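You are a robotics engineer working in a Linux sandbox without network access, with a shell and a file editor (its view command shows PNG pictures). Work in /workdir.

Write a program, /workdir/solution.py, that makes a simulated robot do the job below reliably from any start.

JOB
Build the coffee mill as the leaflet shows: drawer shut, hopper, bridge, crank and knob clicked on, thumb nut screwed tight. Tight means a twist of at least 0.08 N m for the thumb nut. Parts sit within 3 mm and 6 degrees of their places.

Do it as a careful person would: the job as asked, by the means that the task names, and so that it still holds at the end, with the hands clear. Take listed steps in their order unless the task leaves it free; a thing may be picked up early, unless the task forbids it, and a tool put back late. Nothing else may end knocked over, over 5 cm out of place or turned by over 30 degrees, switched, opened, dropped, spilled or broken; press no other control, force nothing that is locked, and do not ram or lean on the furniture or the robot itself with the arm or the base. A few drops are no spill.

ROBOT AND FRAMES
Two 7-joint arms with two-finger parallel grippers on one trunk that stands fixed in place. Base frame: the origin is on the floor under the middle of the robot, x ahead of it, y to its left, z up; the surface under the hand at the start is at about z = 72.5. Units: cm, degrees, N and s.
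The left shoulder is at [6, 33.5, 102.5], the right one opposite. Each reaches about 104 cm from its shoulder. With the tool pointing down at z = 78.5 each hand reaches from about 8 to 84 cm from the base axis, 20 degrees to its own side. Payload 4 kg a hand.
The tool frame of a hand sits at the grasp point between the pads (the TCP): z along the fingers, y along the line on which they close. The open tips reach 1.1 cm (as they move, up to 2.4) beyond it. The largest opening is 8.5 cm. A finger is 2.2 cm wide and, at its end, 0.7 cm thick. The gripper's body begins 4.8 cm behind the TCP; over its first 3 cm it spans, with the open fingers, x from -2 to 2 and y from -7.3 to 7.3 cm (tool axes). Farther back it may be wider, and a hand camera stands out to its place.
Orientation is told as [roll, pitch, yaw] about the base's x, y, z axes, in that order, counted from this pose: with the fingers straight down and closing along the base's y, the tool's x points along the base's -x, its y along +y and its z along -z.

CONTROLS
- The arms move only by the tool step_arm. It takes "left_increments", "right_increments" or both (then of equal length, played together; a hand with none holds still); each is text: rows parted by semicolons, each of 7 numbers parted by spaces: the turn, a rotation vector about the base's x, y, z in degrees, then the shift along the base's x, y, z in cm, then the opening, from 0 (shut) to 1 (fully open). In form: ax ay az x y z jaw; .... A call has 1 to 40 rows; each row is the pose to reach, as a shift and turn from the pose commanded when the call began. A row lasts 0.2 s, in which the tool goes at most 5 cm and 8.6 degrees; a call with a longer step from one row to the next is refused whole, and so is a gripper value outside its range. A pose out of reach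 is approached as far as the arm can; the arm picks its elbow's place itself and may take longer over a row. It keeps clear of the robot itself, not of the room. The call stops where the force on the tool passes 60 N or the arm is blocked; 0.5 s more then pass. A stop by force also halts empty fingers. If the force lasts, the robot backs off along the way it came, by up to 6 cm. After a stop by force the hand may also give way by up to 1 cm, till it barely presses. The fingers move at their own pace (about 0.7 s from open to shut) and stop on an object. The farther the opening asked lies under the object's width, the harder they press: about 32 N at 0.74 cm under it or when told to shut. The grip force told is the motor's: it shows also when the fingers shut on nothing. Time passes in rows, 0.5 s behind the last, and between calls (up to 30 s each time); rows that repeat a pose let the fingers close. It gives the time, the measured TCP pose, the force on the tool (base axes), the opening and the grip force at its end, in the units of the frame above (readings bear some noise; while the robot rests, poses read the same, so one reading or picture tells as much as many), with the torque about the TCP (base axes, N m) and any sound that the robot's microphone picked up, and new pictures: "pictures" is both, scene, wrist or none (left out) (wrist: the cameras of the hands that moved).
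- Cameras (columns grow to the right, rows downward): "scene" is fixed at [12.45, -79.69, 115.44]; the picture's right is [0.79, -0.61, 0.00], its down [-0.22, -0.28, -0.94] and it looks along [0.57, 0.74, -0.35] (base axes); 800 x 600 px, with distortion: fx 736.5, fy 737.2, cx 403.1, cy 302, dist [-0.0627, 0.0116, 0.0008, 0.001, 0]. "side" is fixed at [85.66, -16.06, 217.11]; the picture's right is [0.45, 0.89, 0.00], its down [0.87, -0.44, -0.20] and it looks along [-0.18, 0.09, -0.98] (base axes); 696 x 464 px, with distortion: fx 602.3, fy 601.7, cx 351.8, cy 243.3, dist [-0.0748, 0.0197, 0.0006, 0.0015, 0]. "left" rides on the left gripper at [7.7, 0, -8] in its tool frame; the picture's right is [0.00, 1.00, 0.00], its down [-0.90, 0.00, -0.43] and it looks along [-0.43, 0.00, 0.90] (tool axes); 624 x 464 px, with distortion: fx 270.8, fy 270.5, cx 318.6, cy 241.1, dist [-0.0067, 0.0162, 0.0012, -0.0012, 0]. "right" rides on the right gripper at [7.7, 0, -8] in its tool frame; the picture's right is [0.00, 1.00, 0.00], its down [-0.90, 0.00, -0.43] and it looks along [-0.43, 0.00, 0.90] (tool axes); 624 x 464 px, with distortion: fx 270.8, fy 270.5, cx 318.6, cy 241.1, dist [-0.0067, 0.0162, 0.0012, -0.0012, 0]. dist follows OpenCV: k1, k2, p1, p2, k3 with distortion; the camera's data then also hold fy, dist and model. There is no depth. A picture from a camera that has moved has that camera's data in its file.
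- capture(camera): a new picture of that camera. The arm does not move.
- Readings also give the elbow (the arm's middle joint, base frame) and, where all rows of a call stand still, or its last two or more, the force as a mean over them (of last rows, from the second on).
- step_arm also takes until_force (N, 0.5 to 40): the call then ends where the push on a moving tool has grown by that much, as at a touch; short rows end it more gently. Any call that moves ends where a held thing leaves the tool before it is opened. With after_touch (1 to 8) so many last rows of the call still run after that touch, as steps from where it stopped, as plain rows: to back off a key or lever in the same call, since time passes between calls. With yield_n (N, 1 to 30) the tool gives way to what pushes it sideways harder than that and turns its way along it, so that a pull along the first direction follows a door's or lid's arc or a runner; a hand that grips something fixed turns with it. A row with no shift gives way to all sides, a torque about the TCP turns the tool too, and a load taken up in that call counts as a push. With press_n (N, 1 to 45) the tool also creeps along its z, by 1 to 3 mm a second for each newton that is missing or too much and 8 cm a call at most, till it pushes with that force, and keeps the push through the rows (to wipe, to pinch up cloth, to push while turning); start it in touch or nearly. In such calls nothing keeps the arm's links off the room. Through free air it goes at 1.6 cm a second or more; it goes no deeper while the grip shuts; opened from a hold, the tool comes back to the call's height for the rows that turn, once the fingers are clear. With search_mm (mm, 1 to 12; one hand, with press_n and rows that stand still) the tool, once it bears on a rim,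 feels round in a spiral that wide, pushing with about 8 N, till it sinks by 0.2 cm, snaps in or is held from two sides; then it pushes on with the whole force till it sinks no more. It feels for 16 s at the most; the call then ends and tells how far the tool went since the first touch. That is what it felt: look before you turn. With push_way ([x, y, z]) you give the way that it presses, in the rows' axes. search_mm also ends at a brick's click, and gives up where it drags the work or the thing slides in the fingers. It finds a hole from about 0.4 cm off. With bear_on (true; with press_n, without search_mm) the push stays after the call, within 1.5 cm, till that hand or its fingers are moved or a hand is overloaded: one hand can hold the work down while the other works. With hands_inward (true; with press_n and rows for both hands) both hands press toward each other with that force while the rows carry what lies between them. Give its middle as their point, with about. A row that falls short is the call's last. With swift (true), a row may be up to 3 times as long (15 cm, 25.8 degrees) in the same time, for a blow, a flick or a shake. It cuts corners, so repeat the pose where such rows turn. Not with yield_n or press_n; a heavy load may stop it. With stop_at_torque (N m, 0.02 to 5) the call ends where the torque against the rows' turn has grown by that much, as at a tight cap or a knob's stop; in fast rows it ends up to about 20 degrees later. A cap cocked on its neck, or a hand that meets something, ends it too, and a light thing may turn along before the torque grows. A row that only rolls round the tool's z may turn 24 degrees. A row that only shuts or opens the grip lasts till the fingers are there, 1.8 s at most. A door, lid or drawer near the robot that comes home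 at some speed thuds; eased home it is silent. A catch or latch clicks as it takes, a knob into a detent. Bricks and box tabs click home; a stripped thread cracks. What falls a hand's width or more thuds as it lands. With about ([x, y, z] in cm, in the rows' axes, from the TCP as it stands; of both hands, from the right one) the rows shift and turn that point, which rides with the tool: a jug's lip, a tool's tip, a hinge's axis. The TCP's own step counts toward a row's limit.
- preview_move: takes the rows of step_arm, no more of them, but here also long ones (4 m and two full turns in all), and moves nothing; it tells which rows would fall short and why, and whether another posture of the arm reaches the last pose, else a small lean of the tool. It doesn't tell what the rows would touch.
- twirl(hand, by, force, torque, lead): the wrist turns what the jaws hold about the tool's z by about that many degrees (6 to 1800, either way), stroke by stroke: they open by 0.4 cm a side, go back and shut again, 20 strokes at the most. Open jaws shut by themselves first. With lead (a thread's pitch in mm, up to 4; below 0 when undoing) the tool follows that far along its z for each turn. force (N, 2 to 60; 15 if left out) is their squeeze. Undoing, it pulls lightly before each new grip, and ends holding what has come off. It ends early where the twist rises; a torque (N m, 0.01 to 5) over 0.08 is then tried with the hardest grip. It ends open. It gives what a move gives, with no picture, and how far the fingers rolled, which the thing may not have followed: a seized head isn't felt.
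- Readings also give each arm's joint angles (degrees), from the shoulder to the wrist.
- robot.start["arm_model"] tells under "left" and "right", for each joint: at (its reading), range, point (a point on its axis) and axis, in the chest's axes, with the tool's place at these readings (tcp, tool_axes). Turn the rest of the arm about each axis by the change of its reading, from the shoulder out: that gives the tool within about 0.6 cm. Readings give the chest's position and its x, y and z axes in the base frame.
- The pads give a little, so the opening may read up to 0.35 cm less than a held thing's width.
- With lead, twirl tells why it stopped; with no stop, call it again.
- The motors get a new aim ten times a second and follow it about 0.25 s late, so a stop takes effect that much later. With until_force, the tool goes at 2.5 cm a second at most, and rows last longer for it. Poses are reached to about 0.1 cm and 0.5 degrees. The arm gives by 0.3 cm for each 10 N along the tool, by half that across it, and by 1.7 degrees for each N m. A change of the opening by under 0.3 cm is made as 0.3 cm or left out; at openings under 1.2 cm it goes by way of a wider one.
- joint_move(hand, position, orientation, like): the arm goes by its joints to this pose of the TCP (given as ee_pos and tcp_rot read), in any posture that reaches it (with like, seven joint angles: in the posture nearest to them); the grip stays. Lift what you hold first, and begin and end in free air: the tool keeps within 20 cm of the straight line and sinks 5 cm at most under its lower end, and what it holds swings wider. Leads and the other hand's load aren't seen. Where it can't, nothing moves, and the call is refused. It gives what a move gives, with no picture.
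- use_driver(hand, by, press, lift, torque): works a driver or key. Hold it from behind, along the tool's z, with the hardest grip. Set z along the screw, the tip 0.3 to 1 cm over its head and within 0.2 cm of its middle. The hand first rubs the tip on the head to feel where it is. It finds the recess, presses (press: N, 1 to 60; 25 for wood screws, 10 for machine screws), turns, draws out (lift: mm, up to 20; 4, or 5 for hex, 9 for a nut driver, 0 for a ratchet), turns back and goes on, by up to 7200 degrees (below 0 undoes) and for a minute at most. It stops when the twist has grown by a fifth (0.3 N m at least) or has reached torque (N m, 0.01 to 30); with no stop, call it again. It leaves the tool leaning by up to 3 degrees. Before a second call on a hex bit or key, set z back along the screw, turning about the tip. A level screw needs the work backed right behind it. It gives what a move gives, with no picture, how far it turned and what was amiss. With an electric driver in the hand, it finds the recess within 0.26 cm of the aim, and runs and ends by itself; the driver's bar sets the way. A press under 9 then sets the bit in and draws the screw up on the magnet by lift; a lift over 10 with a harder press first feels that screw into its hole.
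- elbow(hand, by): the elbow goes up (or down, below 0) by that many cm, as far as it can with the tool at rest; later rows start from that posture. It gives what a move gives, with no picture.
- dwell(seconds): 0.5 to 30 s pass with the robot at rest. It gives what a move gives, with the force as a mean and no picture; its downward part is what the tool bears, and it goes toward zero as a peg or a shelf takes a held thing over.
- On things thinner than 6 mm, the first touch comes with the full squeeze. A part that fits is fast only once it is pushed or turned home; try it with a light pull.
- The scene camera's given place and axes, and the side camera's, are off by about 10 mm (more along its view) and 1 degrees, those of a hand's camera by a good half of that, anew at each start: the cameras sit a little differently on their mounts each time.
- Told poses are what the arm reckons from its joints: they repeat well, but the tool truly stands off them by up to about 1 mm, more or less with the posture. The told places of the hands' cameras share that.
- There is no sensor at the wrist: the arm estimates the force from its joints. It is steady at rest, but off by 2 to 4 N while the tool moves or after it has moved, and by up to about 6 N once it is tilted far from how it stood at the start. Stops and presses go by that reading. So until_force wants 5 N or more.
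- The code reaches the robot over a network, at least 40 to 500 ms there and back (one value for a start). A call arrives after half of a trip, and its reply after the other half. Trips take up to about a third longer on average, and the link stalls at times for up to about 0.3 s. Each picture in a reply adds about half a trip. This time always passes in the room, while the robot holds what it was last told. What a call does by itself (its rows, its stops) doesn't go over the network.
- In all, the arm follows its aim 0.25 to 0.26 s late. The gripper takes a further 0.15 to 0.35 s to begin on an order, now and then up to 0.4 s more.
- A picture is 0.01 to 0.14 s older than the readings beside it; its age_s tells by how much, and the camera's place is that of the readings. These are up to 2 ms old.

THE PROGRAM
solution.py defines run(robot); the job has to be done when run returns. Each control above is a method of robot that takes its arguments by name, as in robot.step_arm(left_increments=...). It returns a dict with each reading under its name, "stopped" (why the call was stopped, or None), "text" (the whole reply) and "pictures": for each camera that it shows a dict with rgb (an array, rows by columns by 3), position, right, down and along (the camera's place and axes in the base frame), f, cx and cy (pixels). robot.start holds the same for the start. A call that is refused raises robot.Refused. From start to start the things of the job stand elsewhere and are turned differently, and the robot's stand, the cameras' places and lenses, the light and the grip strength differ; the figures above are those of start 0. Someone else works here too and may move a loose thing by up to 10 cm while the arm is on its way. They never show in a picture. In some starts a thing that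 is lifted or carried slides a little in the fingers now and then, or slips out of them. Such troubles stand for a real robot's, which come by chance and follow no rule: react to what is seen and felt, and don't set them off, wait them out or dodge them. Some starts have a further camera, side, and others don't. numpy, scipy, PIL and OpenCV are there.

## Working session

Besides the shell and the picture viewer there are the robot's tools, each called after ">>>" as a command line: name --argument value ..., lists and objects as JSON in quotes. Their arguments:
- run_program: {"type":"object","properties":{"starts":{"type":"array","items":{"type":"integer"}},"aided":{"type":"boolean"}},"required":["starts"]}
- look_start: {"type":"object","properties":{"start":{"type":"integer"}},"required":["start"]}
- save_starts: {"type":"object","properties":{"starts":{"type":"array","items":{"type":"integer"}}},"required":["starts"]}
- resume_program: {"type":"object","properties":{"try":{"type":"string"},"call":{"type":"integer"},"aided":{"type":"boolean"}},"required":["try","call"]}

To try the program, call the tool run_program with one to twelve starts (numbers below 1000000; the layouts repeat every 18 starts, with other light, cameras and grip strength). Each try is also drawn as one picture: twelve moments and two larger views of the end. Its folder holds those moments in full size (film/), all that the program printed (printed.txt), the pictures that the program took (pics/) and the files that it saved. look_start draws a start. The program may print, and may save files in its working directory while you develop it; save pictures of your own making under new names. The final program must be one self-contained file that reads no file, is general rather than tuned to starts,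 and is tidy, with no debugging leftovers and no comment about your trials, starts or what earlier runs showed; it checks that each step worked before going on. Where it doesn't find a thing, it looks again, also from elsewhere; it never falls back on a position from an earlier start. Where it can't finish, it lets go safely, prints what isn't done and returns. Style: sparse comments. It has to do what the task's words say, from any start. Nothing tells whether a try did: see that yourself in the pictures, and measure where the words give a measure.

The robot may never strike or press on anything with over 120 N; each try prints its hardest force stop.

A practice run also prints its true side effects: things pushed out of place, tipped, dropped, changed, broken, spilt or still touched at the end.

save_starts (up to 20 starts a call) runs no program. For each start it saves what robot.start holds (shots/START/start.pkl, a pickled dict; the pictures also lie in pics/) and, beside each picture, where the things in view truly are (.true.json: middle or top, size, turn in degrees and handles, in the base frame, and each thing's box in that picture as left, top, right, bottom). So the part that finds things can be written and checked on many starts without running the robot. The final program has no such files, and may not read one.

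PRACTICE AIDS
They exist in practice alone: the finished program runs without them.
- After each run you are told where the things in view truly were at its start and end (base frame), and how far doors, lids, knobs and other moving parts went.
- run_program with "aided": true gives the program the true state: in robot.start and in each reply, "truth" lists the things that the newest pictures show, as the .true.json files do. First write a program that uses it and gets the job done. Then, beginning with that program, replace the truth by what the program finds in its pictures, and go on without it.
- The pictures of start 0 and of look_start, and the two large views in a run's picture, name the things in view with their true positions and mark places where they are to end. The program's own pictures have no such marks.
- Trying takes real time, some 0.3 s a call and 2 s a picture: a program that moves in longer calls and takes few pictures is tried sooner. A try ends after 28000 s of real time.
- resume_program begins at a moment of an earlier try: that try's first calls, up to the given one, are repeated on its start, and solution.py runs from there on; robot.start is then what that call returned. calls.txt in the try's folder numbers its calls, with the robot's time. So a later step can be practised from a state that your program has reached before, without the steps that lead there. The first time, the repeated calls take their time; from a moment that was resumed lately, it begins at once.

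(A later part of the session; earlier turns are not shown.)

View /workdir/v/m.png

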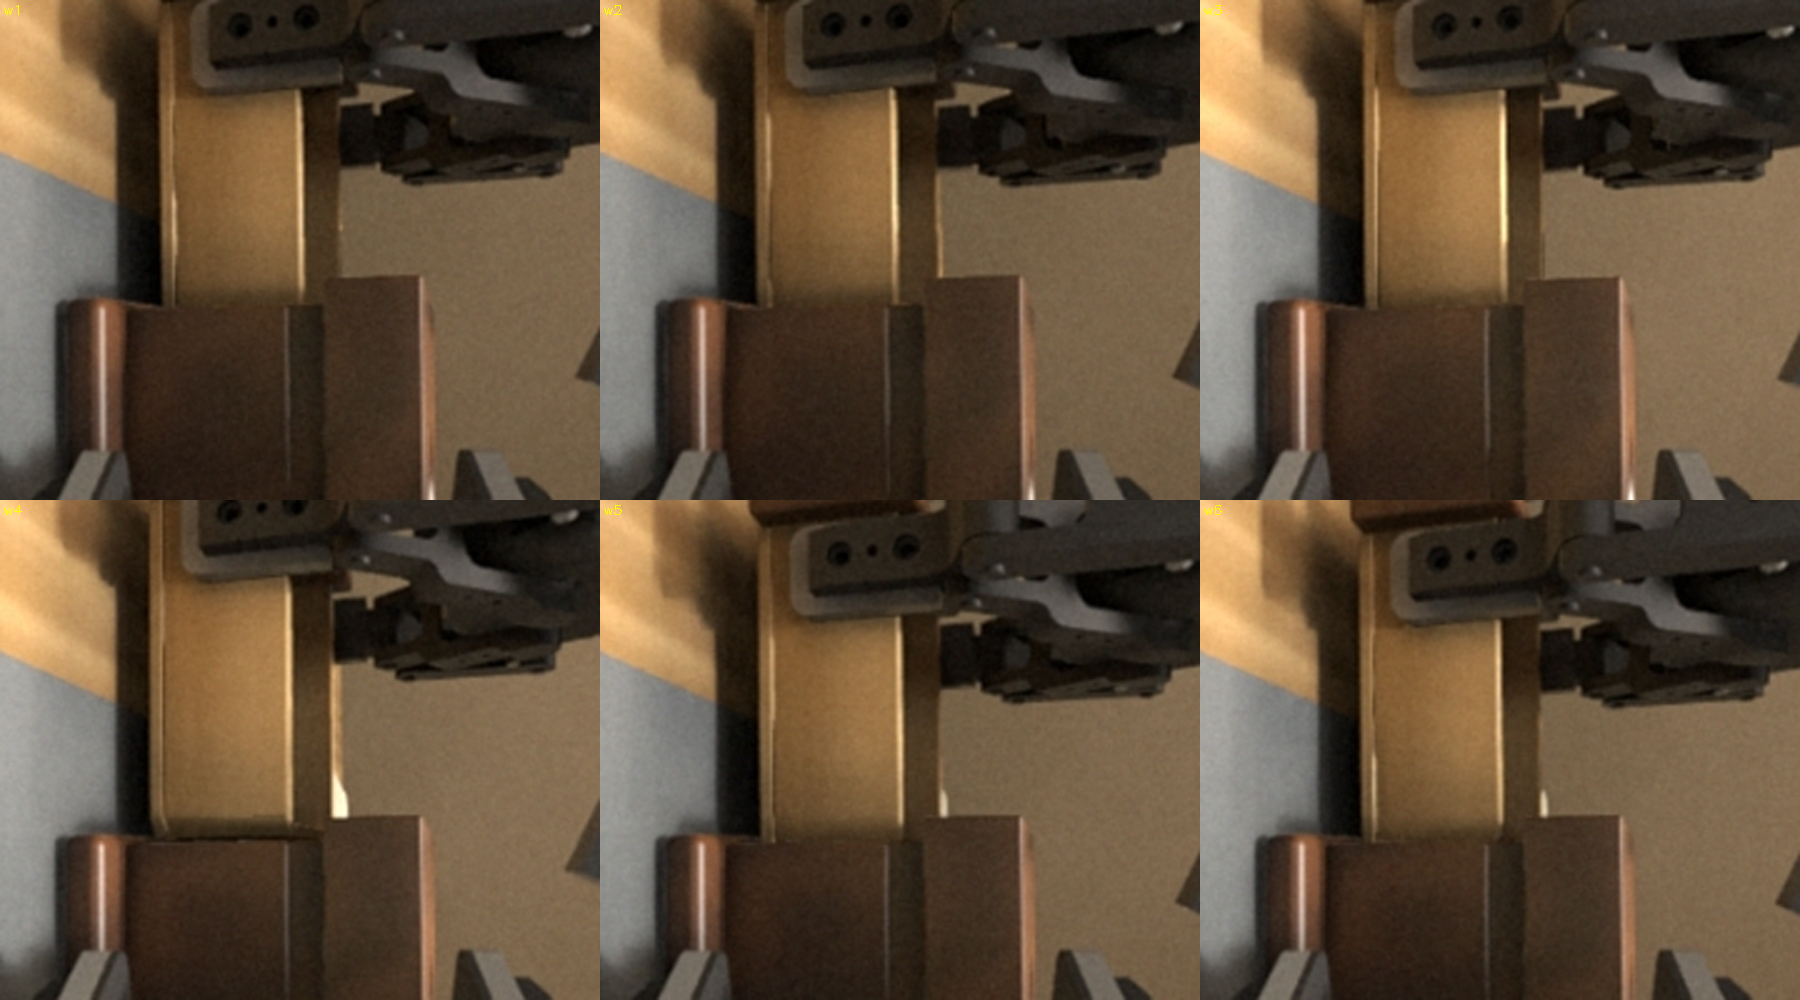

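```bash
cd /workdir; ls; ls runs; wc -l *.py; cat vis.py
```

```text
__pycache__
dev.py
hand.py
lib.py
mech.py
mont.py
mounts.pkl
pics
runs
shapes.py
shots
solution.py
start0
state.pkl
t1.py
t10.py
t11.py
t12.py
t13.py
t14.py
t15.py
t2.py
t3.py
t4.py
t5.py
t6.py
t7.py
t8.py
t9.py
truth.py
v
vis.py
002_start4
003_start4
004_start7
006_start27
007_start22
008_start27
009_start27
010_start27
011_start27
012_start27
013_start27
014_start27
   51 dev.py
   63 hand.py
   44 lib.py
   64 mech.py
   18 mont.py
   21 shapes.py
   16 solution.py
   12 t1.py
    6 t10.py
   14 t11.py
   14 t12.py
   11 t13.py
   10 t14.py
   13 t15.py
   19 t2.py
   18 t3.py
   22 t4.py
   10 t5.py
   11 t6.py
   10 t7.py
    9 t8.py
   41 t9.py
   15 truth.py
  364 vis.py
  876 total
import copy

import cv2
import numpy as np
from scipy.spatial.transform import Rotation

TABLE = 72.5
UP = np.array([0.0, 0.0, 1.0])
TOOL_DOWN = np.diag([-1.0, 1.0, -1.0])


def turn(vector):
    return Rotation.from_rotvec(np.radians(np.asarray(vector, float))).as_matrix()


def turn_of(matrix):
    return np.degrees(Rotation.from_matrix(matrix).as_rotvec())


def unit(v):
    return np.asarray(v, float) / max(np.linalg.norm(v), 1e-9)


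def wrap(angle, period=360.0):
    return (angle + period / 2) % period - period / 2


class Pose:
    def __init__(self, p=(0, 0, 0), R=None):
        self.p = np.array(p, float)
        self.R = np.eye(3) if R is None else np.array(R, float)

    def __matmul__(self, other):
        if isinstance(other, Pose):
            return Pose(self.p + self.R @ other.p, self.R @ other.R)
        return np.asarray(other, float) @ self.R.T + self.p

    def inv(self):
        return Pose(-self.R.T @ self.p, self.R.T)

    def moved(self, shift):
        return Pose(self.p + shift, self.R)

    def nudged(self, d):
        return Pose(self.p + d[:3], turn(d[3:6]) @ self.R)

    @property
    def yaw(self):
        return np.degrees(np.arctan2(self.R[1, 0] - self.R[0, 1], self.R[0, 0] + self.R[1, 1]))

    @property
    def tilt(self):
        return np.degrees(np.arccos(np.clip(self.R[2, 2], -1, 1)))


def flat(x, y, z, yaw=0.0):
    return Pose((x, y, z), turn((0, 0, yaw)))


# ---------------------------------------------------------------- shapes

class Block:
    def __init__(self, x, y, z, cut=None):
        self.low, self.high = np.array([x, y, z], float).T
        self.cut = cut

    def depth(self, points):
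        return np.minimum(points - self.low, self.high - points).min(-1)

    def edges(self, step):
        axes = np.eye(3)
        for k in range(3):
            i, j = (k + 1) % 3, (k + 2) % 3
            count = max(1, round((self.high[k] - self.low[k]) / step))
            for a in (-1, 1):
                for b in (-1, 1):
                    p = np.zeros((count, 3))
                    p[:, k] = self.low[k] + (np.arange(count) + 0.5) / count * (self.high[k] - self.low[k])
                    p[:, i] = (self.high if a > 0 else self.low)[i]
                    p[:, j] = (self.high if b > 0 else self.low)[j]
                    yield p, axes[k], a * axes[i], b * axes[j], True


class Lathe:
    """A profile of (radius, height) corners, anticlockwise, turned about its z."""
    CELL = 0.02

    def __init__(self, profile, pose=None, cut=None):
        self.profile = np.array(profile, float)
        self.pose = pose or Pose()
        self.cut = cut
        self.low = self.profile[:, 1].min() - 0.3
        cells = (self.profile - (0, self.low)) / self.CELL
        inner = np.zeros((int(cells[:, 1].max()) + 16, int(cells[:, 0].max()) + 16), np.uint8)
        cv2.fillPoly(inner, [np.round(cells).astype(np.int32)], 1)
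        self.field = self.CELL * (cv2.distanceTransform(inner, cv2.DIST_L2, 3) - cv2.distanceTransform(1 - inner, cv2.DIST_L2, 3))

    def depth(self, points):
        q = self.pose.inv() @ points
        rows = np.clip(((q[..., 2] - self.low) / self.CELL + 0.5).astype(int), 0, self.field.shape[0] - 1)
        cols = np.minimum((np.hypot(q[..., 0], q[..., 1]) / self.CELL + 0.5).astype(int), self.field.shape[1] - 1)
        return self.field[rows, cols]

    def edges(self, step):
        def ring(angle, r, z):
            return np.stack(np.broadcast_arrays(r * np.cos(angle), r * np.sin(angle), z), -1) @ self.pose.R.T

        runs = np.roll(self.profile, -1, 0) - self.profile
        normals = runs[:, ::-1] * (1, -1) / np.linalg.norm(runs, axis=1)[:, None]
        for k, (r, z) in enumerate(self.profile):
            if r > 0:
                count = max(12, round(2 * np.pi * r / step))
                a = np.arange(count) * 2 * np.pi / count
                yield (self.pose.p + ring(a, r, z), ring(a + np.pi / 2, 1, 0), ring(a, *normals[k - 1]), ring(a, *normals[k]),
                       normals[k - 1] @ normals[k] < 0.7)
            length = np.linalg.norm(runs[k])
            if normals[k, 0] > 0.05 and length > 0.15 and not self.cut:
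                count, half = max(1, round(length / step)), np.pi / 48
                a = np.repeat(np.arange(48) * 2 * half, count)
                along = self.profile[k] + np.tile((np.arange(count) + 0.5) / count, 48)[:, None] * runs[k]
                yield (self.pose.p + ring(a, *along.T), ring(a, *runs[k] / length), ring(a - half, *normals[k]),
                       ring(a + half, *normals[k]), False)


class Shape:
    def __init__(self, *solids, step=0.25):
        self.solids = solids
        columns = []
        for n, solid in enumerate(solids):
            for m, (p, tangent, a, b, sharp) in enumerate(solid.edges(step)):
                if solid.cut:
                    a, b = (np.where((u @ solid.cut > 0.1)[..., None], u, -u) for u in (a, b))
                columns.append([np.broadcast_to(v, p.shape) for v in (p, tangent, a, b)]
                               + [np.full(len(p), sharp), np.full(len(p), 100 * n + m)])
        columns = [np.concatenate(c) for c in zip(*columns)]
        surface = np.abs(self.depth(columns[0])) < 0.035
        self.points, self.tangents, self.side_a, self.side_b, self.sharp, self.ids = (c[surface] for c in columns)
        self.low, self.high = self.points.min(0), self.points.max(0)
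        self.middle = (self.low + self.high) / 2
        self.ray = np.arange(0.1, np.linalg.norm(self.high - self.low), min(0.25, step * 0.6))

    def depth(self, points):
        depth = self.solids[0].depth(points)
        for s in self.solids[1:]:
            if s.cut:
                depth = np.minimum(depth, -np.maximum(s.depth(points), s.depth(points - s.cut)))
            else:
                depth = np.maximum(depth, s.depth(points))
        return depth

    def seen_from(self, eye):
        """Indices of the edge points that show from there, and which of them are outlines."""
        rays = eye - self.points
        rays /= np.linalg.norm(rays, axis=1)[:, None]
        a, b = (rays * self.side_a).sum(1) > 0, (rays * self.side_b).sum(1) > 0
        index = np.flatnonzero(((a != b) | (a & self.sharp)) & (np.abs((rays * self.tangents).sum(1)) < 0.96))
        depth = self.depth(self.points[index, None] + rays[index, None] * self.ray[:, None])
        index = index[(depth < 0.05 - 0.04 * np.minimum(self.ray, 4)).all(1)]
        return index, (a != b)[index]


# ---------------------------------------------------------------- pictures

CAMERA = Pose((7.7, 0.0, -8.02), turn((0, -25.5, 0)) @ turn((0, 0, 90)))


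def tip_reach(gap):
    return np.sqrt(5.7 ** 2 - (gap / 2 - 0.6) ** 2) - 3.28


def sample(image, pixels):
    flat_list = pixels.reshape(-1, 2).astype(np.float32)
    count = len(flat_list)
    grid = np.resize(flat_list, (count // 512 + 1, 512, 2))
    values = cv2.remap(image, grid, None, cv2.INTER_LINEAR)
    return values.reshape(-1, *image.shape[2:])[:count].reshape(*pixels.shape[:-1], *image.shape[2:])


class View:
    """A hand camera's picture. mount is that camera's correction, shared by all its pictures."""

    def __init__(self, picture, mount, gap):
        self.rgb = np.asarray(picture["rgb"])[:, :, :3]
        axes = Rotation.from_matrix(np.array([picture[k] for k in ("right", "down", "along")]).T).as_matrix()
        self.told = Pose(picture["position"], axes)
        self.tool = self.told @ CAMERA.inv()
        self.mount = mount
        self.focal = np.array([picture["f"], picture.get("fy", picture["f"])])
        self.centre = np.array([picture["cx"], picture["cy"]])
        self.dist = picture.get("dist", np.zeros(5))
        self.smooth = cv2.GaussianBlur(self.rgb.astype(np.float32), (0, 0), 0.7)
        self.slope_x = cv2.Sobel(self.smooth, -1, 1, 0, scale=1 / 8)
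        self.slope_y = cv2.Sobel(self.smooth, -1, 0, 1, scale=1 / 8)
        self.gap, self.maps = gap, {}
        self.mask_hand()

    def mask_hand(self):
        self.clear = np.zeros(self.rgb.shape[:2], np.float32)
        self.clear[3:-3, 3:-3] = 1
        half, tip = self.gap / 2, tip_reach(self.gap)
        pad = [(x, y, z) for x in (-1.15, 1.15) for y in (half - 0.05, half + 0.8) for z in (tip + 0.05, tip - 3.9)]
        link = [(x, y, z) for x in (-2.0, 2.0) for y, z in ((half, tip - 3.8), (half + 3.2, tip - 3.6), (7.5, -6), (0, -6))]
        body = [(x, y, z) for x in (-3.9, 3.9) for y in (0, 3.9) for z in (-6.0, -7.0)]
        for corners in (pad, link, body):
            for side in (1, -1):
                outline = self.project(self.tool @ (np.array(corners) * (1, side, 1)))
                cv2.fillConvexPoly(self.clear, cv2.convexHull(np.round(outline).astype(np.int32)), 0)
        self.clear = cv2.erode(self.clear, np.ones((5, 5)))

    def in_tool(self):
        twin = copy.copy(self)
        twin.told, twin.tool = CAMERA, Pose()
        return twin

    def pose(self, extra=0.0):
        d = self.mount + extra
        return self.told @ Pose(d[:3], turn(d[3:]))

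    def project(self, points, extra=0.0):
        q = self.pose(extra).inv() @ points
        depth = np.maximum(q[..., 2], 0.3)
        x, y = np.clip(q[..., 0] / depth, -3, 3), np.clip(q[..., 1] / depth, -3, 3)
        k1, k2, p1, p2, k3 = self.dist
        r2 = np.minimum(x * x + y * y, 2.5)
        gain = 1 + r2 * (k1 + r2 * (k2 + r2 * k3))
        bent = (x * gain + 2 * p1 * x * y + p2 * (r2 + 2 * x * x), y * gain + 2 * p2 * x * y + p1 * (r2 + 2 * y * y))
        return np.stack(bent, -1) * self.focal + self.centre

    def outline(self, shape, pose):
        """The shape's visible edge points: indices, outline flags, pixels and normals in the picture."""
        index, outer = shape.seen_from(pose.inv() @ self.pose().p)
        pixels = self.project(pose @ shape.points[index])
        along = self.project(pose @ (shape.points[index] + 0.05 * shape.tangents[index])) - pixels
        normals = along[:, ::-1] * (1, -1) / (np.linalg.norm(along, axis=1)[:, None] + 1e-9)
        keep = sample(self.clear, pixels) > 0.99
        return index[keep], outer[keep], pixels[keep], normals[keep]

    def contrast(self, pixels, normals):
        """Strength of an edge that runs across the normals, relative to the brightness there."""
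        gx, gy = sample(self.slope_x, pixels), sample(self.slope_y, pixels)
        across = np.linalg.norm(gx * normals[..., :1] + gy * normals[..., 1:], axis=-1)
        along = np.linalg.norm(gx * normals[..., 1:] - gy * normals[..., :1], axis=-1)
        return across, across ** 2 / (across ** 2 + along ** 2 + 1e-3)

    def edge_map(self, blur):
        """For each of eight directions, how near a clear edge of that direction is."""
        if blur not in self.maps:
            gx, gy = self.slope_x, self.slope_y
            xx, xy, yy = (gx * gx).sum(2), (gx * gy).sum(2), (gy * gy).sum(2)
            strength, angle = np.sqrt(xx + yy), np.arctan2(2 * xy, xx - yy) / 2
            grid = np.stack(np.meshgrid(*map(np.arange, strength.shape[::-1])), -1)
            across = np.stack([np.cos(angle), np.sin(angle)], -1)
            ridge = (strength >= sample(strength, grid + across)) & (strength >= sample(strength, grid - across))
            clear = strength ** 2 / (strength ** 2 + 25) * ridge * self.clear
            disc = cv2.getStructuringElement(cv2.MORPH_ELLIPSE, (2 * blur + 1,) * 2)
            layers = [clear * np.cos(angle - k * np.pi / 8) ** 16 for k in range(8)]
            self.maps[blur] = np.array([cv2.GaussianBlur(cv2.dilate(layer.astype(np.float32), disc), (0, 0), 0.7 * blur) for layer in layers])
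        return self.maps[blur]

    def scores(self, shape, pose, shifts, blur):
        """A rough match for the pose at each of the shifts, as a sum and the most it could be."""
        index, outer, _, normals = self.outline(shape, pose)
        pick = slice(None, None, len(index) // 90 + 1)
        weight = np.where(outer[pick], 1.0, 0.4) * (len(index) // 90 + 1)
        layer = np.round(np.arctan2(normals[pick, 1], normals[pick, 0]) / np.pi * 8).astype(int) % 8
        pixels = np.round(self.project(pose @ shape.points[index[pick]] + shifts[:, None])).astype(int)
        cols, rows = (np.clip(pixels[..., k], 0, self.clear.shape[1 - k] - 1) for k in (0, 1))
        return self.edge_map(blur)[layer, rows, cols] @ weight, self.clear[rows, cols] @ weight

    def find_edges(self, pixels, normals, reach):
        """Offset of the likeliest edge along each normal, and how clear it is (0 to 1)."""
        offsets = np.arange(-np.ceil(reach) - 1, np.ceil(reach) + 1.01, 0.5)
        spots = pixels[:, None] + normals[:, None] * offsets[:, None]
        strength, straight = self.contrast(spots, normals[:, None])
        peak = np.zeros(strength.shape, bool)
        peak[:, 1:-1] = (strength[:, 1:-1] >= strength[:, :-2]) & (strength[:, 1:-1] > strength[:, 2:])
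        clear = strength ** 2 / (strength ** 2 + 25) * straight ** 3 * peak * sample(self.clear, spots)
        best = np.clip((clear * strength ** 0.3 * np.exp(-(offsets / reach) ** 2)).argmax(1), 2, len(offsets) - 3)
        rows = np.arange(len(best))
        a, b, c = (strength[rows, best + k] for k in (-2, 0, 2))
        shift = np.clip((a - c) / (2 * np.minimum(a - 2 * b + c, -1e-3)), -0.5, 0.5)
        return offsets[best] + shift, clear[rows, best]


FREE = (3.0, 3.0, 3.0, 30.0, 30.0, 30.0)
LEVEL = (3.0, 3.0, 0.1, 0.02, 0.02, 30.0)
GRIPPED = (0.3, 0.02, 0.3, 0.2, 4.0, 0.2)
MOUNT_SPREAD = np.array([0.5, 0.5, 0.7, 0.7, 0.7, 0.7])


def fit(shape, start, views, spread=FREE, reaches=(8, 5, 3, 2, 2), calibrate=False, pivot=None):
    """Moves the shape's edges onto those in the pictures; spread (cm, degrees) says how far it may stray."""
    size = 12 if calibrate else 6
    prior = 1 / np.concatenate([spread, MOUNT_SPREAD])[:size] ** 2
    steps = np.eye(12) * np.tile([0.01] * 3 + [0.1] * 3, 2)
    pivot = start @ shape.middle if pivot is None else np.asarray(pivot, float)
    strayed = np.zeros(12)

    def placed(d):
        return Pose(pivot + d[:3], turn(d[3:6])) @ start.moved(-pivot)

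    for reach in reaches:
        pose, nearby = placed(strayed), [placed(strayed + d) for d in steps[:size]]
        rows = []
        for view in views:
            index, outer, pixels, normals = view.outline(shape, pose)
            if len(index):
                offset, clear = view.find_edges(pixels, normals, reach)
                slopes = [((view.project(near @ shape.points[index], d[6:]) - pixels) * normals).sum(1) / d.sum()
                          for near, d in zip(nearby, steps)]
                rows.append((np.array(slopes).T, offset, clear * np.where(outer, 1.0, 0.5)))
        if not rows:
            break
        slopes, offset, clear = (np.concatenate(c) for c in zip(*rows))
        strayed[6:] = views[0].mount
        change = np.zeros(size)
        for width in (reach, reach * 0.6, reach * 0.4, reach * 0.3):
            weight = clear / (1 + ((offset - slopes @ change) / width) ** 2) ** 2 / (0.5 * reach) ** 2
            change = np.linalg.solve((slopes.T * weight) @ slopes + np.diag(prior), slopes.T @ (weight * offset) - prior * strayed[:size])
        strayed[:size] += change
        views[0].mount[:] = strayed[6:]
    return placed(strayed)


def match(shape, pose, views, slack=1.0):
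    """The share of the shape's outline that the pictures bear out."""
    hits = total = 0.0
    for view in views:
        index, outer, pixels, normals = view.outline(shape, pose)
        if len(index):
            offset, clear = view.find_edges(pixels, normals, 2 * slack)
            weight = np.where(outer, 1.0, 0.4)
            hits += (weight * clear * np.exp(-(offset / slack) ** 2 / 2)).sum()
            total += weight.sum()
    return hits / (total + 5)


def best_fit(shape, starts, views, spread=FREE, pivot=None, keep=3):
    """The best of the fits from several starting poses, and its match."""
    rough = [fit(shape, start, views, spread, (6, 4, 3), pivot=pivot) for start in starts]
    rough.sort(key=lambda pose: -match(shape, pose, views, 1.5))
    fine = [fit(shape, pose, views, spread, (3, 2, 2, 1.5), pivot=pivot) for pose in rough[:keep]]
    return max(((pose, match(shape, pose, views)) for pose in fine), key=lambda found: found[1])


def grid(*axes):
    return np.stack(np.meshgrid(*axes, indexing="ij"), -1).reshape(-1, len(axes))


def search(shape, poses, shifts, views, blur, count=6, apart=0.2):
    """The likeliest of the poses, each tried at all the shifts."""
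    table = []
    for pose in poses:
        hits, most = np.sum([view.scores(shape, pose, shifts, blur) for view in views], 0)
        table.append(hits / (most + 10))
    table, found = np.array(table), []
    for k in np.argsort(-table, axis=None)[:300]:
        pose = poses[k // len(shifts)].moved(shifts[k % len(shifts)])
        corners = pose @ grid(*zip(shape.low, shape.high))
        if all(np.linalg.norm(corners - other, axis=1).max() > apart for _, other in found):
            found.append((pose, corners))
        if len(found) == count:
            break
    return [pose for pose, _ in found]
```

```bash
cd /workdir; cat hand.py shapes.py mech.py dev.py mont.py truth.py; cat runs/013_start27/solution.py
```

```text
from vis import *

OPEN = 8.5


def tool_pose(p, yaw, lean=(0, 0, 0)):
    return Pose(p, turn(lean) @ turn((0, 0, yaw)) @ TOOL_DOWN)


class Hand:
    def __init__(self, robot, name):
        self.robot, self.name = robot, name
        self.side = 1 if name == "left" else -1
        self.mount = np.zeros(6)
        self.offset = np.zeros(3)
        self.read(robot.start)
        self.aim, self.jaw = self.at, self.gap

    def read(self, reply):
        rot = Rotation.from_euler("xyz", reply[self.name + "_tcp_rot"], degrees=True).as_matrix()
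        self.at = Pose(np.array(reply[self.name + "_ee_pos"]) + self.offset, rot @ TOOL_DOWN)
        self.gap = reply[self.name + "_finger_gap"]
        self.force = np.array(reply[self.name + "_wrist_force"])
        self.joints = np.array(reply[self.name + "_joint angles"])
        self.reply = reply
        return reply

    def play(self, poses, jaw=None, **options):
        self.jaw = self.jaw if jaw is None else jaw
        opening = np.clip(self.jaw / OPEN, 0, 1)
        rows = "; ".join(" ".join(f"{v:.3f}" for v in (*turn_of(p.R @ self.aim.R.T), *(p.p - self.aim.p), opening)) for p in poses)
        reply = self.read(self.robot.step_arm(**{self.name + "_increments": rows}, **options))
        self.aim = poses[-1]
        if reply["stopped"] or "press_n" in options or "yield_n" in options or np.linalg.norm(self.at.p - self.aim.p) > 0.8:
            self.aim = self.at
        return reply

    def go(self, *targets, jaw=None, speed=4.0, hold=0, **options):
        poses, last = [], self.aim
        for target in targets:
            shift, spin = target.p - last.p, turn_of(target.R @ last.R.T)
            count = int(np.ceil(max(np.linalg.norm(shift) / speed, np.linalg.norm(spin) / min(8, 4 * speed), 1)))
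            poses += [last.nudged(np.concatenate([shift, spin]) * k / count) for k in range(1, count + 1)]
            last = target
        poses += [last] * hold
        for k in range(0, len(poses), 40):
            reply = self.play(poses[k:k + 40], jaw, **options)
            if reply["stopped"]:
                break
        return reply

    def grip(self, gap):
        return self.play([self.aim], gap)

    def look(self):
        view = View(self.robot.capture(camera=self.name)["pictures"][self.name], self.mount, self.gap)
        self.offset += 0.3 * (view.tool.p - self.at.p)
        self.aim = self.at = view.tool
        return view

    def facing(self, point, R, distance):
        """The tool pose with these axes from which the camera sees the point in its middle."""
        return Pose(np.asarray(point) - R @ (CAMERA @ (0, 0, distance)), R)
from vis import *
def tube(inner, outer, low, high, x=0.0, cut=None):
    return Lathe([(inner, low), (outer, low), (outer, high), (inner, high)], Pose((x, 0, 0)), cut)

LID = Shape(Block((-5.92, 5.92), (-5.92, 5.92), (6.15, 8.2)), step=0.3)
CASE = Shape(Block((-5.92, 5.92), (-5.92, 5.92), (6.15, 8.2)), Block((-5.4, 5.4), (-5.4, 5.4), (1.1, 6.2)),
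             Block((-6.5, 6.5), (-5.4, 6.5), (0.0, 1.2)), Block((-3.77, 3.77), (-5.4, 4.5), (1.2, 5.2), cut=(0, -1, 0)),
             tube(0, 2.18, 6.2, 8.2, cut=(0, 0, 1)), step=0.4)
DRAWER = Shape(Block((-3.7, 3.7), (-0.1, 8.8), (0.0, 3.72)), Block((-3.3, 3.3), (-0.05, 8.8), (0.38, 3.72), cut=(0, 0.6, 0.6)),
               Block((-3.35, 3.35), (8.78, 9.2), (0.2, 3.54)), Block((-4.34, 4.34), (-0.76, -0.06), (0.0, 4.35)),
               Lathe([(0, 0.7), (0.4, 0.7), (0.4, 1.5), (1.0, 1.85), (1.0, 2.55), (0.7, 2.9), (0, 2.9)], Pose((0, 0, 2.2), turn((90, 0, 0)))), step=0.35)
RING = Shape(Lathe([(1.35, 0), (2.02, 0), (2.02, 3.0), (1.63, 3.0)]), step=0.2)
SPINDLE = Shape(Lathe([(0, 0), (0.35, 0), (0.35, 0.8), (1.27, 0.8), (1.27, 1.3), (0.56, 3.3), (0.48, 3.3), (0.48, 8.8), (0.38, 8.8), (0.38, 10.0), (0.29, 10.0), (0.29, 10.9), (0.18, 11.1), (0, 11.1)]), step=0.2)
HOPPER = Shape(Lathe([(2.1, 0), (3.0, 0), (3.0, 0.3), (2.5, 0.4), (2.5, 1.0), (3.4, 1.8), (4.05, 2.9), (4.35, 4.0), (4.15, 4.0), (3.85, 2.9), (3.2, 1.9), (2.1, 1.0)]), step=0.3)
BRIDGE = Shape(tube(0.6, 1.03, 0.4, 2.08), Block((-4.85, -0.8), (-0.63, 0.63), (0.72, 1.3)), Block((0.8, 4.85), (-0.63, 0.63), (0.72, 1.3)),
               Block((-4.85, -4.45), (-0.63, 0.63), (0, 0.8)), Block((4.45, 4.85), (-0.63, 0.63), (0, 0.8)), step=0.2)
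COLLAR = Shape(tube(0.6, 1.46, 0, 0.8), step=0.15)
CRANK = Shape(tube(0.46, 0.96, 0, 1.1), Block((0.7, 7.3), (-0.55, 0.55), (0.3, 0.8)), tube(0, 0.74, 0, 1.0, 7.8), tube(0, 0.3, 0.9, 2.2, 7.8), step=0.2)
NUT = Shape(Lathe([(0, 0), (1.17, 0), (1.17, 1.15), (0.86, 1.15), (0.76, 1.45), (0.48, 1.7), (0, 1.8)]), step=0.15)
KNOB = Shape(Lathe([(0.35, 0), (0.86, 0), (0.86, 1.4), (1.2, 1.75), (1.36, 2.3), (1.24, 2.85), (0.92, 3.25), (0.45, 3.47), (0, 3.5), (0, 1.3), (0.35, 1.3)]), step=0.15)
NAMES={'case':('coffee mill case',CASE),'drawer':('grounds drawer',DRAWER),'ring':('burr ring',RING),'spindle':('burr spindle',SPINDLE),'hopper':('bean hopper',HOPPER),'bridge':('bearing bridge',BRIDGE),'collar':('notched collar',COLLAR),'crank':('mill crank',CRANK),'nut':('thumb nut',NUT),'knob':('crank knob',KNOB)}
import sys; sys.path.insert(0,'/workdir')
from hand import *
from shapes import *
import pickle,json,os
np.set_printoptions(precision=2,suppress=True,linewidth=200)
def extra(r):
    std=('t:','left_','right_','chest','left joints','right joints')
    return ' | '.join(l for l in r['text'].split('\n') if not l.startswith(std))
def say(tag,h):
    r=h.reply; print(f"{tag}: t={r['t']} at={h.at.p} aim={h.aim.p} gap={h.gap} grip={r[h.name+'_grip_force']} F={h.force} T={r[h.name+'_ft_torque']} {extra(r)[:260]}")
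def shot(h,name):
    r=h.robot.capture(camera=h.name); P=dict(r['pictures'][h.name]); P['gap']=h.gap; P['mount']=h.mount.copy(); P['truth']=r.get('truth')
    pickle.dump(P,open(name+'.pkl','wb')); cv2.imwrite(name+'.png',P['rgb'][:,:,::-1])
    v=View(P,h.mount,h.gap); v.truth={t['name']:t for t in r.get('truth') or []}
    return v
def look(h,name):
    v=shot(h,name); h.offset+=0.3*(v.tool.p-h.at.p); h.aim=h.at=v.tool; return v
def truth(robot,cam='side'):
    return {t['name']:t for t in robot.capture(camera=cam)['truth']}
def tp(T,n):
    t=T.get(NAMES[n][0]); 
    if t: print('  truth',n,t['centre'],'yaw',t['yaw'],'tilt',t['tilt'],t['foot_top_z'])
def calibrate(h,case):
    V=[]
    top=case@(0,0,8.2)
    for k,(yaw,pitch,d) in enumerate([(0,-20,20),(0,0,16),(90,0,24),(90,22,18),(180,0,16)]):
        R=turn((0,0,h.side*yaw))@turn((0,pitch,0))@TOOL_DOWN
        h.go(h.facing(top,R,d),hold=1); V.append(look(h,f'cal_{h.name[0]}{k}'))
    p=fit(CASE,case,V,(3,3,1,.01,.01,10),(20,14,10,6,4,3,2,2),True)
    print('calib',h.name,h.mount,p.p,p.yaw,match(CASE,p,V)); return p
def from_truth(n,t,V):
    S=NAMES[n][1]; mid=(S.low+S.high)/2
    best=None
    for a in (range(0,360,30) if t['tilt']>0 else [0]):
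        R=turn(t['tilt']*np.array([np.cos(np.radians(a)),np.sin(np.radians(a)),0]))@turn((0,0,t['yaw']))
        p=Pose(np.array(t['centre'])-R@mid,R)
        p=fit(S,p,V,(1,1,.1,2,2,2) if t['tilt'] else (1,1,.1,.02,.02,2),(8,6,4,3,2,2))
        s=match(S,p,V)
        if best is None or s>best[0]: best=(s,p)
    print('  fit',n,'%.2f'%best[0],best[1].p,'tilt %.1f yaw %.1f'%(best[1].tilt,best[1].yaw))
    return best[1]
def save(**k): pickle.dump(k,open('/workdir/state.pkl','wb'))
def state(): return pickle.load(open('/workdir/state.pkl','rb'))
def resume(robot):
    L=Hand(robot,'left'); R=Hand(robot,'right'); S=state()
    L.mount[:]=S['ml']; R.mount[:]=S['mr']; L.offset[:]=S['ol']; R.offset[:]=S['orr']
    for h in (L,R):
        h.read(robot.start); h.aim=h.at
        h.jaw=0 if robot.start[h.name+"_grip_force"]>5 else h.gap
    return L,R,S
def watch(h,point,name,d=20,az=0,down=10):
    # the other hand looks at a point from its own side
    Rm=turn((0,0,az))@turn((-h.side*(90-down),0,0))@turn((0,25.5,0))@TOOL_DOWN
    h.go(h.facing(point,Rm,d),hold=1); return look(h,name)
def survey(h,n,c,d=16,yaws=(0,90)):
    V=[]
    for k,y in enumerate(yaws):
        h.go(h.facing(c,turn((0,0,h.side*y))@TOOL_DOWN,d),hold=1); V.append(look(h,f'{n}_{k}'))
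    return V
def inhand(h,n,held,name):
    v=look(h,name).in_tool(); S=NAMES[n][1]
    starts=search(S,[Pose(R=turn((0,a,0)))@held for a in np.arange(-10,10.1,1)],grid(np.arange(-.8,.81,.1),[0],np.arange(-.6,1.21,.1)),[v],2)
    p,s=best_fit(S,[held]+starts,[v],GRIPPED,(0,0,0))
    print('  inhand',n,'%.2f'%s,'shift',p@(held.inv().p),'turn',turn_of(p.R@held.R.T)); return p
import pickle,glob,cv2,numpy as np
from vis import *
from mont import mont
np.set_printoptions(precision=3,suppress=True,linewidth=200)
def load(f,mount,gap=None):
    P=pickle.load(open(f,'rb')); v=View(P,mount,gap if gap is not None else P.get('gap',8.5)); v.name=f; return v
def draw(v,items,half=None,out=450,centre=None,mask=True):
    shape,pose=items[0]
    px=v.project(pose@shape.points); c=(px.min(0)+px.max(0))/2 if centre is None else v.project(np.array(centre))
    h=half or max(px.max(0)-px.min(0))*0.6+4
    s=out/(2*h)
    M=np.array([[s,0,out/2-s*c[0]],[0,s,out/2-s*c[1]]])
    im=cv2.warpAffine(np.ascontiguousarray(v.rgb[:,:,::-1]),M,(out,out),flags=cv2.INTER_CUBIC)
    im=(255*(im/255.)**0.75).astype(np.uint8)
    if mask:
        m=cv2.warpAffine(v.clear,M,(out,out))>0.5
        cs,_=cv2.findContours(m.astype(np.uint8),cv2.RETR_LIST,cv2.CHAIN_APPROX_NONE); cv2.drawContours(im,cs,-1,(255,128,0),1)
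    for shape,pose in items:
        idx,outer,px,n=v.outline(shape,pose)
        for q,o in zip(px*s+M[:,2],outer):
            cv2.circle(im,(int(q[0]*16),int(q[1]*16)),20,(0,0,255) if o else (255,255,0),-1,cv2.LINE_AA,4)
    return im
def resid(shape,pose,views,reach=3):
    D={}
    for v in views:
        idx,outer,px,n=v.outline(shape,pose)
        if not len(idx): continue
        off,cl=v.find_edges(px,n,reach)
        J=[((v.project(pose@(shape.points[idx]+0.01*s[idx]))-px)*n).sum(1)/0.01 for s in (shape.side_a,shape.side_b)]
        for k,i in enumerate(idx): D.setdefault(shape.ids[i],[]).append((J[0][k],J[1][k],off[k],cl[k],i))
    for i in sorted(D):
        a=np.array(D[i])
        if len(a)<8: continue
        j=int(a[0,4]); sa,sb=shape.side_a[j],shape.side_b[j]
        w=a[:,3].copy(); x=np.zeros(2); J=a[:,:2]
        for it in range(8):
            w=a[:,3]/(1+((a[:,2]-J@x)/(1.5 if it<3 else 0.6))**2)**2
            x=np.linalg.solve((J.T*w)@J+np.eye(2)*100,J.T@(w*a[:,2]))
        print(i,len(a),'clear %.2f'%a[:,3].mean(),'pt',shape.points[j].round(2),'move',(x[0]*sa+x[1]*sb).round(3),'rms %.2f'%np.sqrt((w*(a[:,2]-J@x)**2).sum()/w.sum()))
def ortho(v,pose,half,res=50):
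    g=np.arange(-half*res,half*res)/res
    X,Y=np.meshgrid(g,-g); P=pose@np.stack([X,Y,0*X],-1)
    px=v.project(P).astype(np.float32)
    im=cv2.remap(np.ascontiguousarray(v.rgb[:,:,::-1]),px,None,cv2.INTER_CUBIC)
    im=(255*(im/255.)**0.7).astype(np.uint8)
    o=im.copy()
    for k in range(-int(half),int(half)+1):
        a=int(half*res+k*res); cv2.line(o,(a,0),(a,len(g)),(255,255,0) if k else (0,0,255),1); cv2.line(o,(0,a),(len(g),a),(255,255,0) if k else (0,0,255),1)
    return cv2.addWeighted(im,0.7,o,0.3,0)
def ld(f):
    P=pickle.load(open(f,'rb')); v=View(P,P['mount'],P['gap']); v.name=f; v.truth={t['name']:t for t in P.get('truth') or []}; return v
import sys,cv2,numpy as np
def mont(files,out,cols=3,scale=1.0,crop=None,label=True):
    ims=[]
    for f in files:
        im=cv2.imread(f) if isinstance(f,str) else f
        if crop: im=im[crop[1]:crop[3],crop[0]:crop[2]]
        im=cv2.resize(im,None,fx=scale,fy=scale,interpolation=cv2.INTER_CUBIC if scale>1 else cv2.INTER_AREA)
        if label and isinstance(f,str): cv2.putText(im,f.split('/')[-1][:-4],(3,14),0,.45,(0,255,255),1)
        ims.append(im)
    h=max(i.shape[0] for i in ims); w=max(i.shape[1] for i in ims)
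    cols=min(cols,len(ims))
    M=np.zeros((h*((len(ims)+cols-1)//cols),w*cols,3),np.uint8)
    for k,i in enumerate(ims): M[k//cols*h:k//cols*h+i.shape[0],k%cols*w:k%cols*w+i.shape[1]]=i
    cv2.imwrite(out,M)
if __name__=='__main__':
    import argparse
    a=argparse.ArgumentParser(); a.add_argument('f',nargs='+'); a.add_argument('-o',default='v/m.png'); a.add_argument('-c',type=int,default=3); a.add_argument('-s',type=float,default=1); a.add_argument('-r',type=lambda s:[int(x) for x in s.split(',')])
    a=a.parse_args(); mont(a.f,a.o,a.c,a.s,a.r)
import json,glob,pickle
def things(s):
    T={}
    for f in glob.glob(f'shots/{s}/pics/*.true.json'):
        for t in json.load(open(f))['things']:
            T.setdefault(t['name'],t)
    return T
if __name__=='__main__':
  for s in range(18):
    T=things(s)
    d=pickle.load(open(f'shots/{s}/start.pkl','rb'))
    print('--',s,list(d['pictures']),d['left_ee_pos'],d['right_ee_pos'])
    for n in sorted(T):
        t=T[n]
        print('  ',n[:18].ljust(18),t['centre'],t['size'],t['yaw'],t['tilt'],t['foot_top_z'][0])
import sys; sys.path.insert(0,'/workdir')
from mech import *
def run(robot):
    L,R,S=resume(robot); T=S['T']; case=S['case']; case.p[2]=72.5
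    held=inhand(L,'drawer',S['inh'].inv(),'hold')
    at=lambda y,z=1.33: case@Pose((0,y,z))@held.inv()
    L.go(at(-17.5,10.5)); L.go(at(-17,2),speed=2,hold=1); say('front',L); held=inhand(L,'drawer',held,'front')
    L.go(at(-16),speed=1)
    watch(R,case@(0,-6,4),'w0',24,down=25)
    for y in (-15,-14,-13,-11.5,-10.0):
        L.go(at(y),speed=0.5,until_force=7); say(f'in {y}',L)
        if y in (-15,-13): shot(R,f'w{y}')
    shot(R,'w1'); Tn=truth(robot,'right'); tp(Tn,'case'); tp(Tn,'drawer')
    L.grip(8.5); shot(R,'w2')
    L.go(L.aim.moved((0,0,5)),speed=2); say('up',L); shot(R,'w3')
    push=lambda y,z: case@Pose((0,y-2.9-1.1,z),turn((0,0,270))@TOOL_DOWN)
    L.go(push(-12,8.8)); L.grip(0); L.go(push(-12,4.6),speed=2); shot(R,'w4')
    for y in (-8,-6.5,-5.9,-5.6,-5.3,-5.0):
        L.go(push(y,4.6),speed=0.5,until_force=12); say(f'push {y}',L); Tn=truth(robot,'right'); tp(Tn,'case'); tp(Tn,'drawer')
    shot(R,'w5')
    L.go(push(-7,4.6),push(-7,14),speed=2); say('clear',L); shot(R,'w6')
    L.go(L.aim,jaw=8.5)
```

```bash
cd /workdir; sed 's/z=1.33/z=1.19/' runs/013_start27/solution.py > solution.py; ls runs/009_start27 | head -50; ls runs/002_start4 runs/003_start4 | head -80; ls v
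```

```text
calls.txt
case_0.pkl
case_0.png
case_1.pkl
case_1.png
drawer_0.pkl
drawer_0.png
drawer_1.pkl
drawer_1.png
drawer_2.pkl
drawer_2.png
dside.pkl
dside.png
film
film.png
hand0.pkl
hand0.png
hand1.pkl
hand1.png
hand2.pkl
hand2.png
hold0.pkl
hold0.png
hold1.pkl
hold1.png
pics
printed.txt
solution.py
tool0.pkl
tool0.png
tool1.pkl
tool1.png
runs/002_start4:
pics

runs/003_start4:
calls.txt
film
film.png
pics
printed.txt
solution.py
a.png
b.png
m.png
m2.png
m3.png
scene0.png
scene1.png
scene2.png
side.png
```

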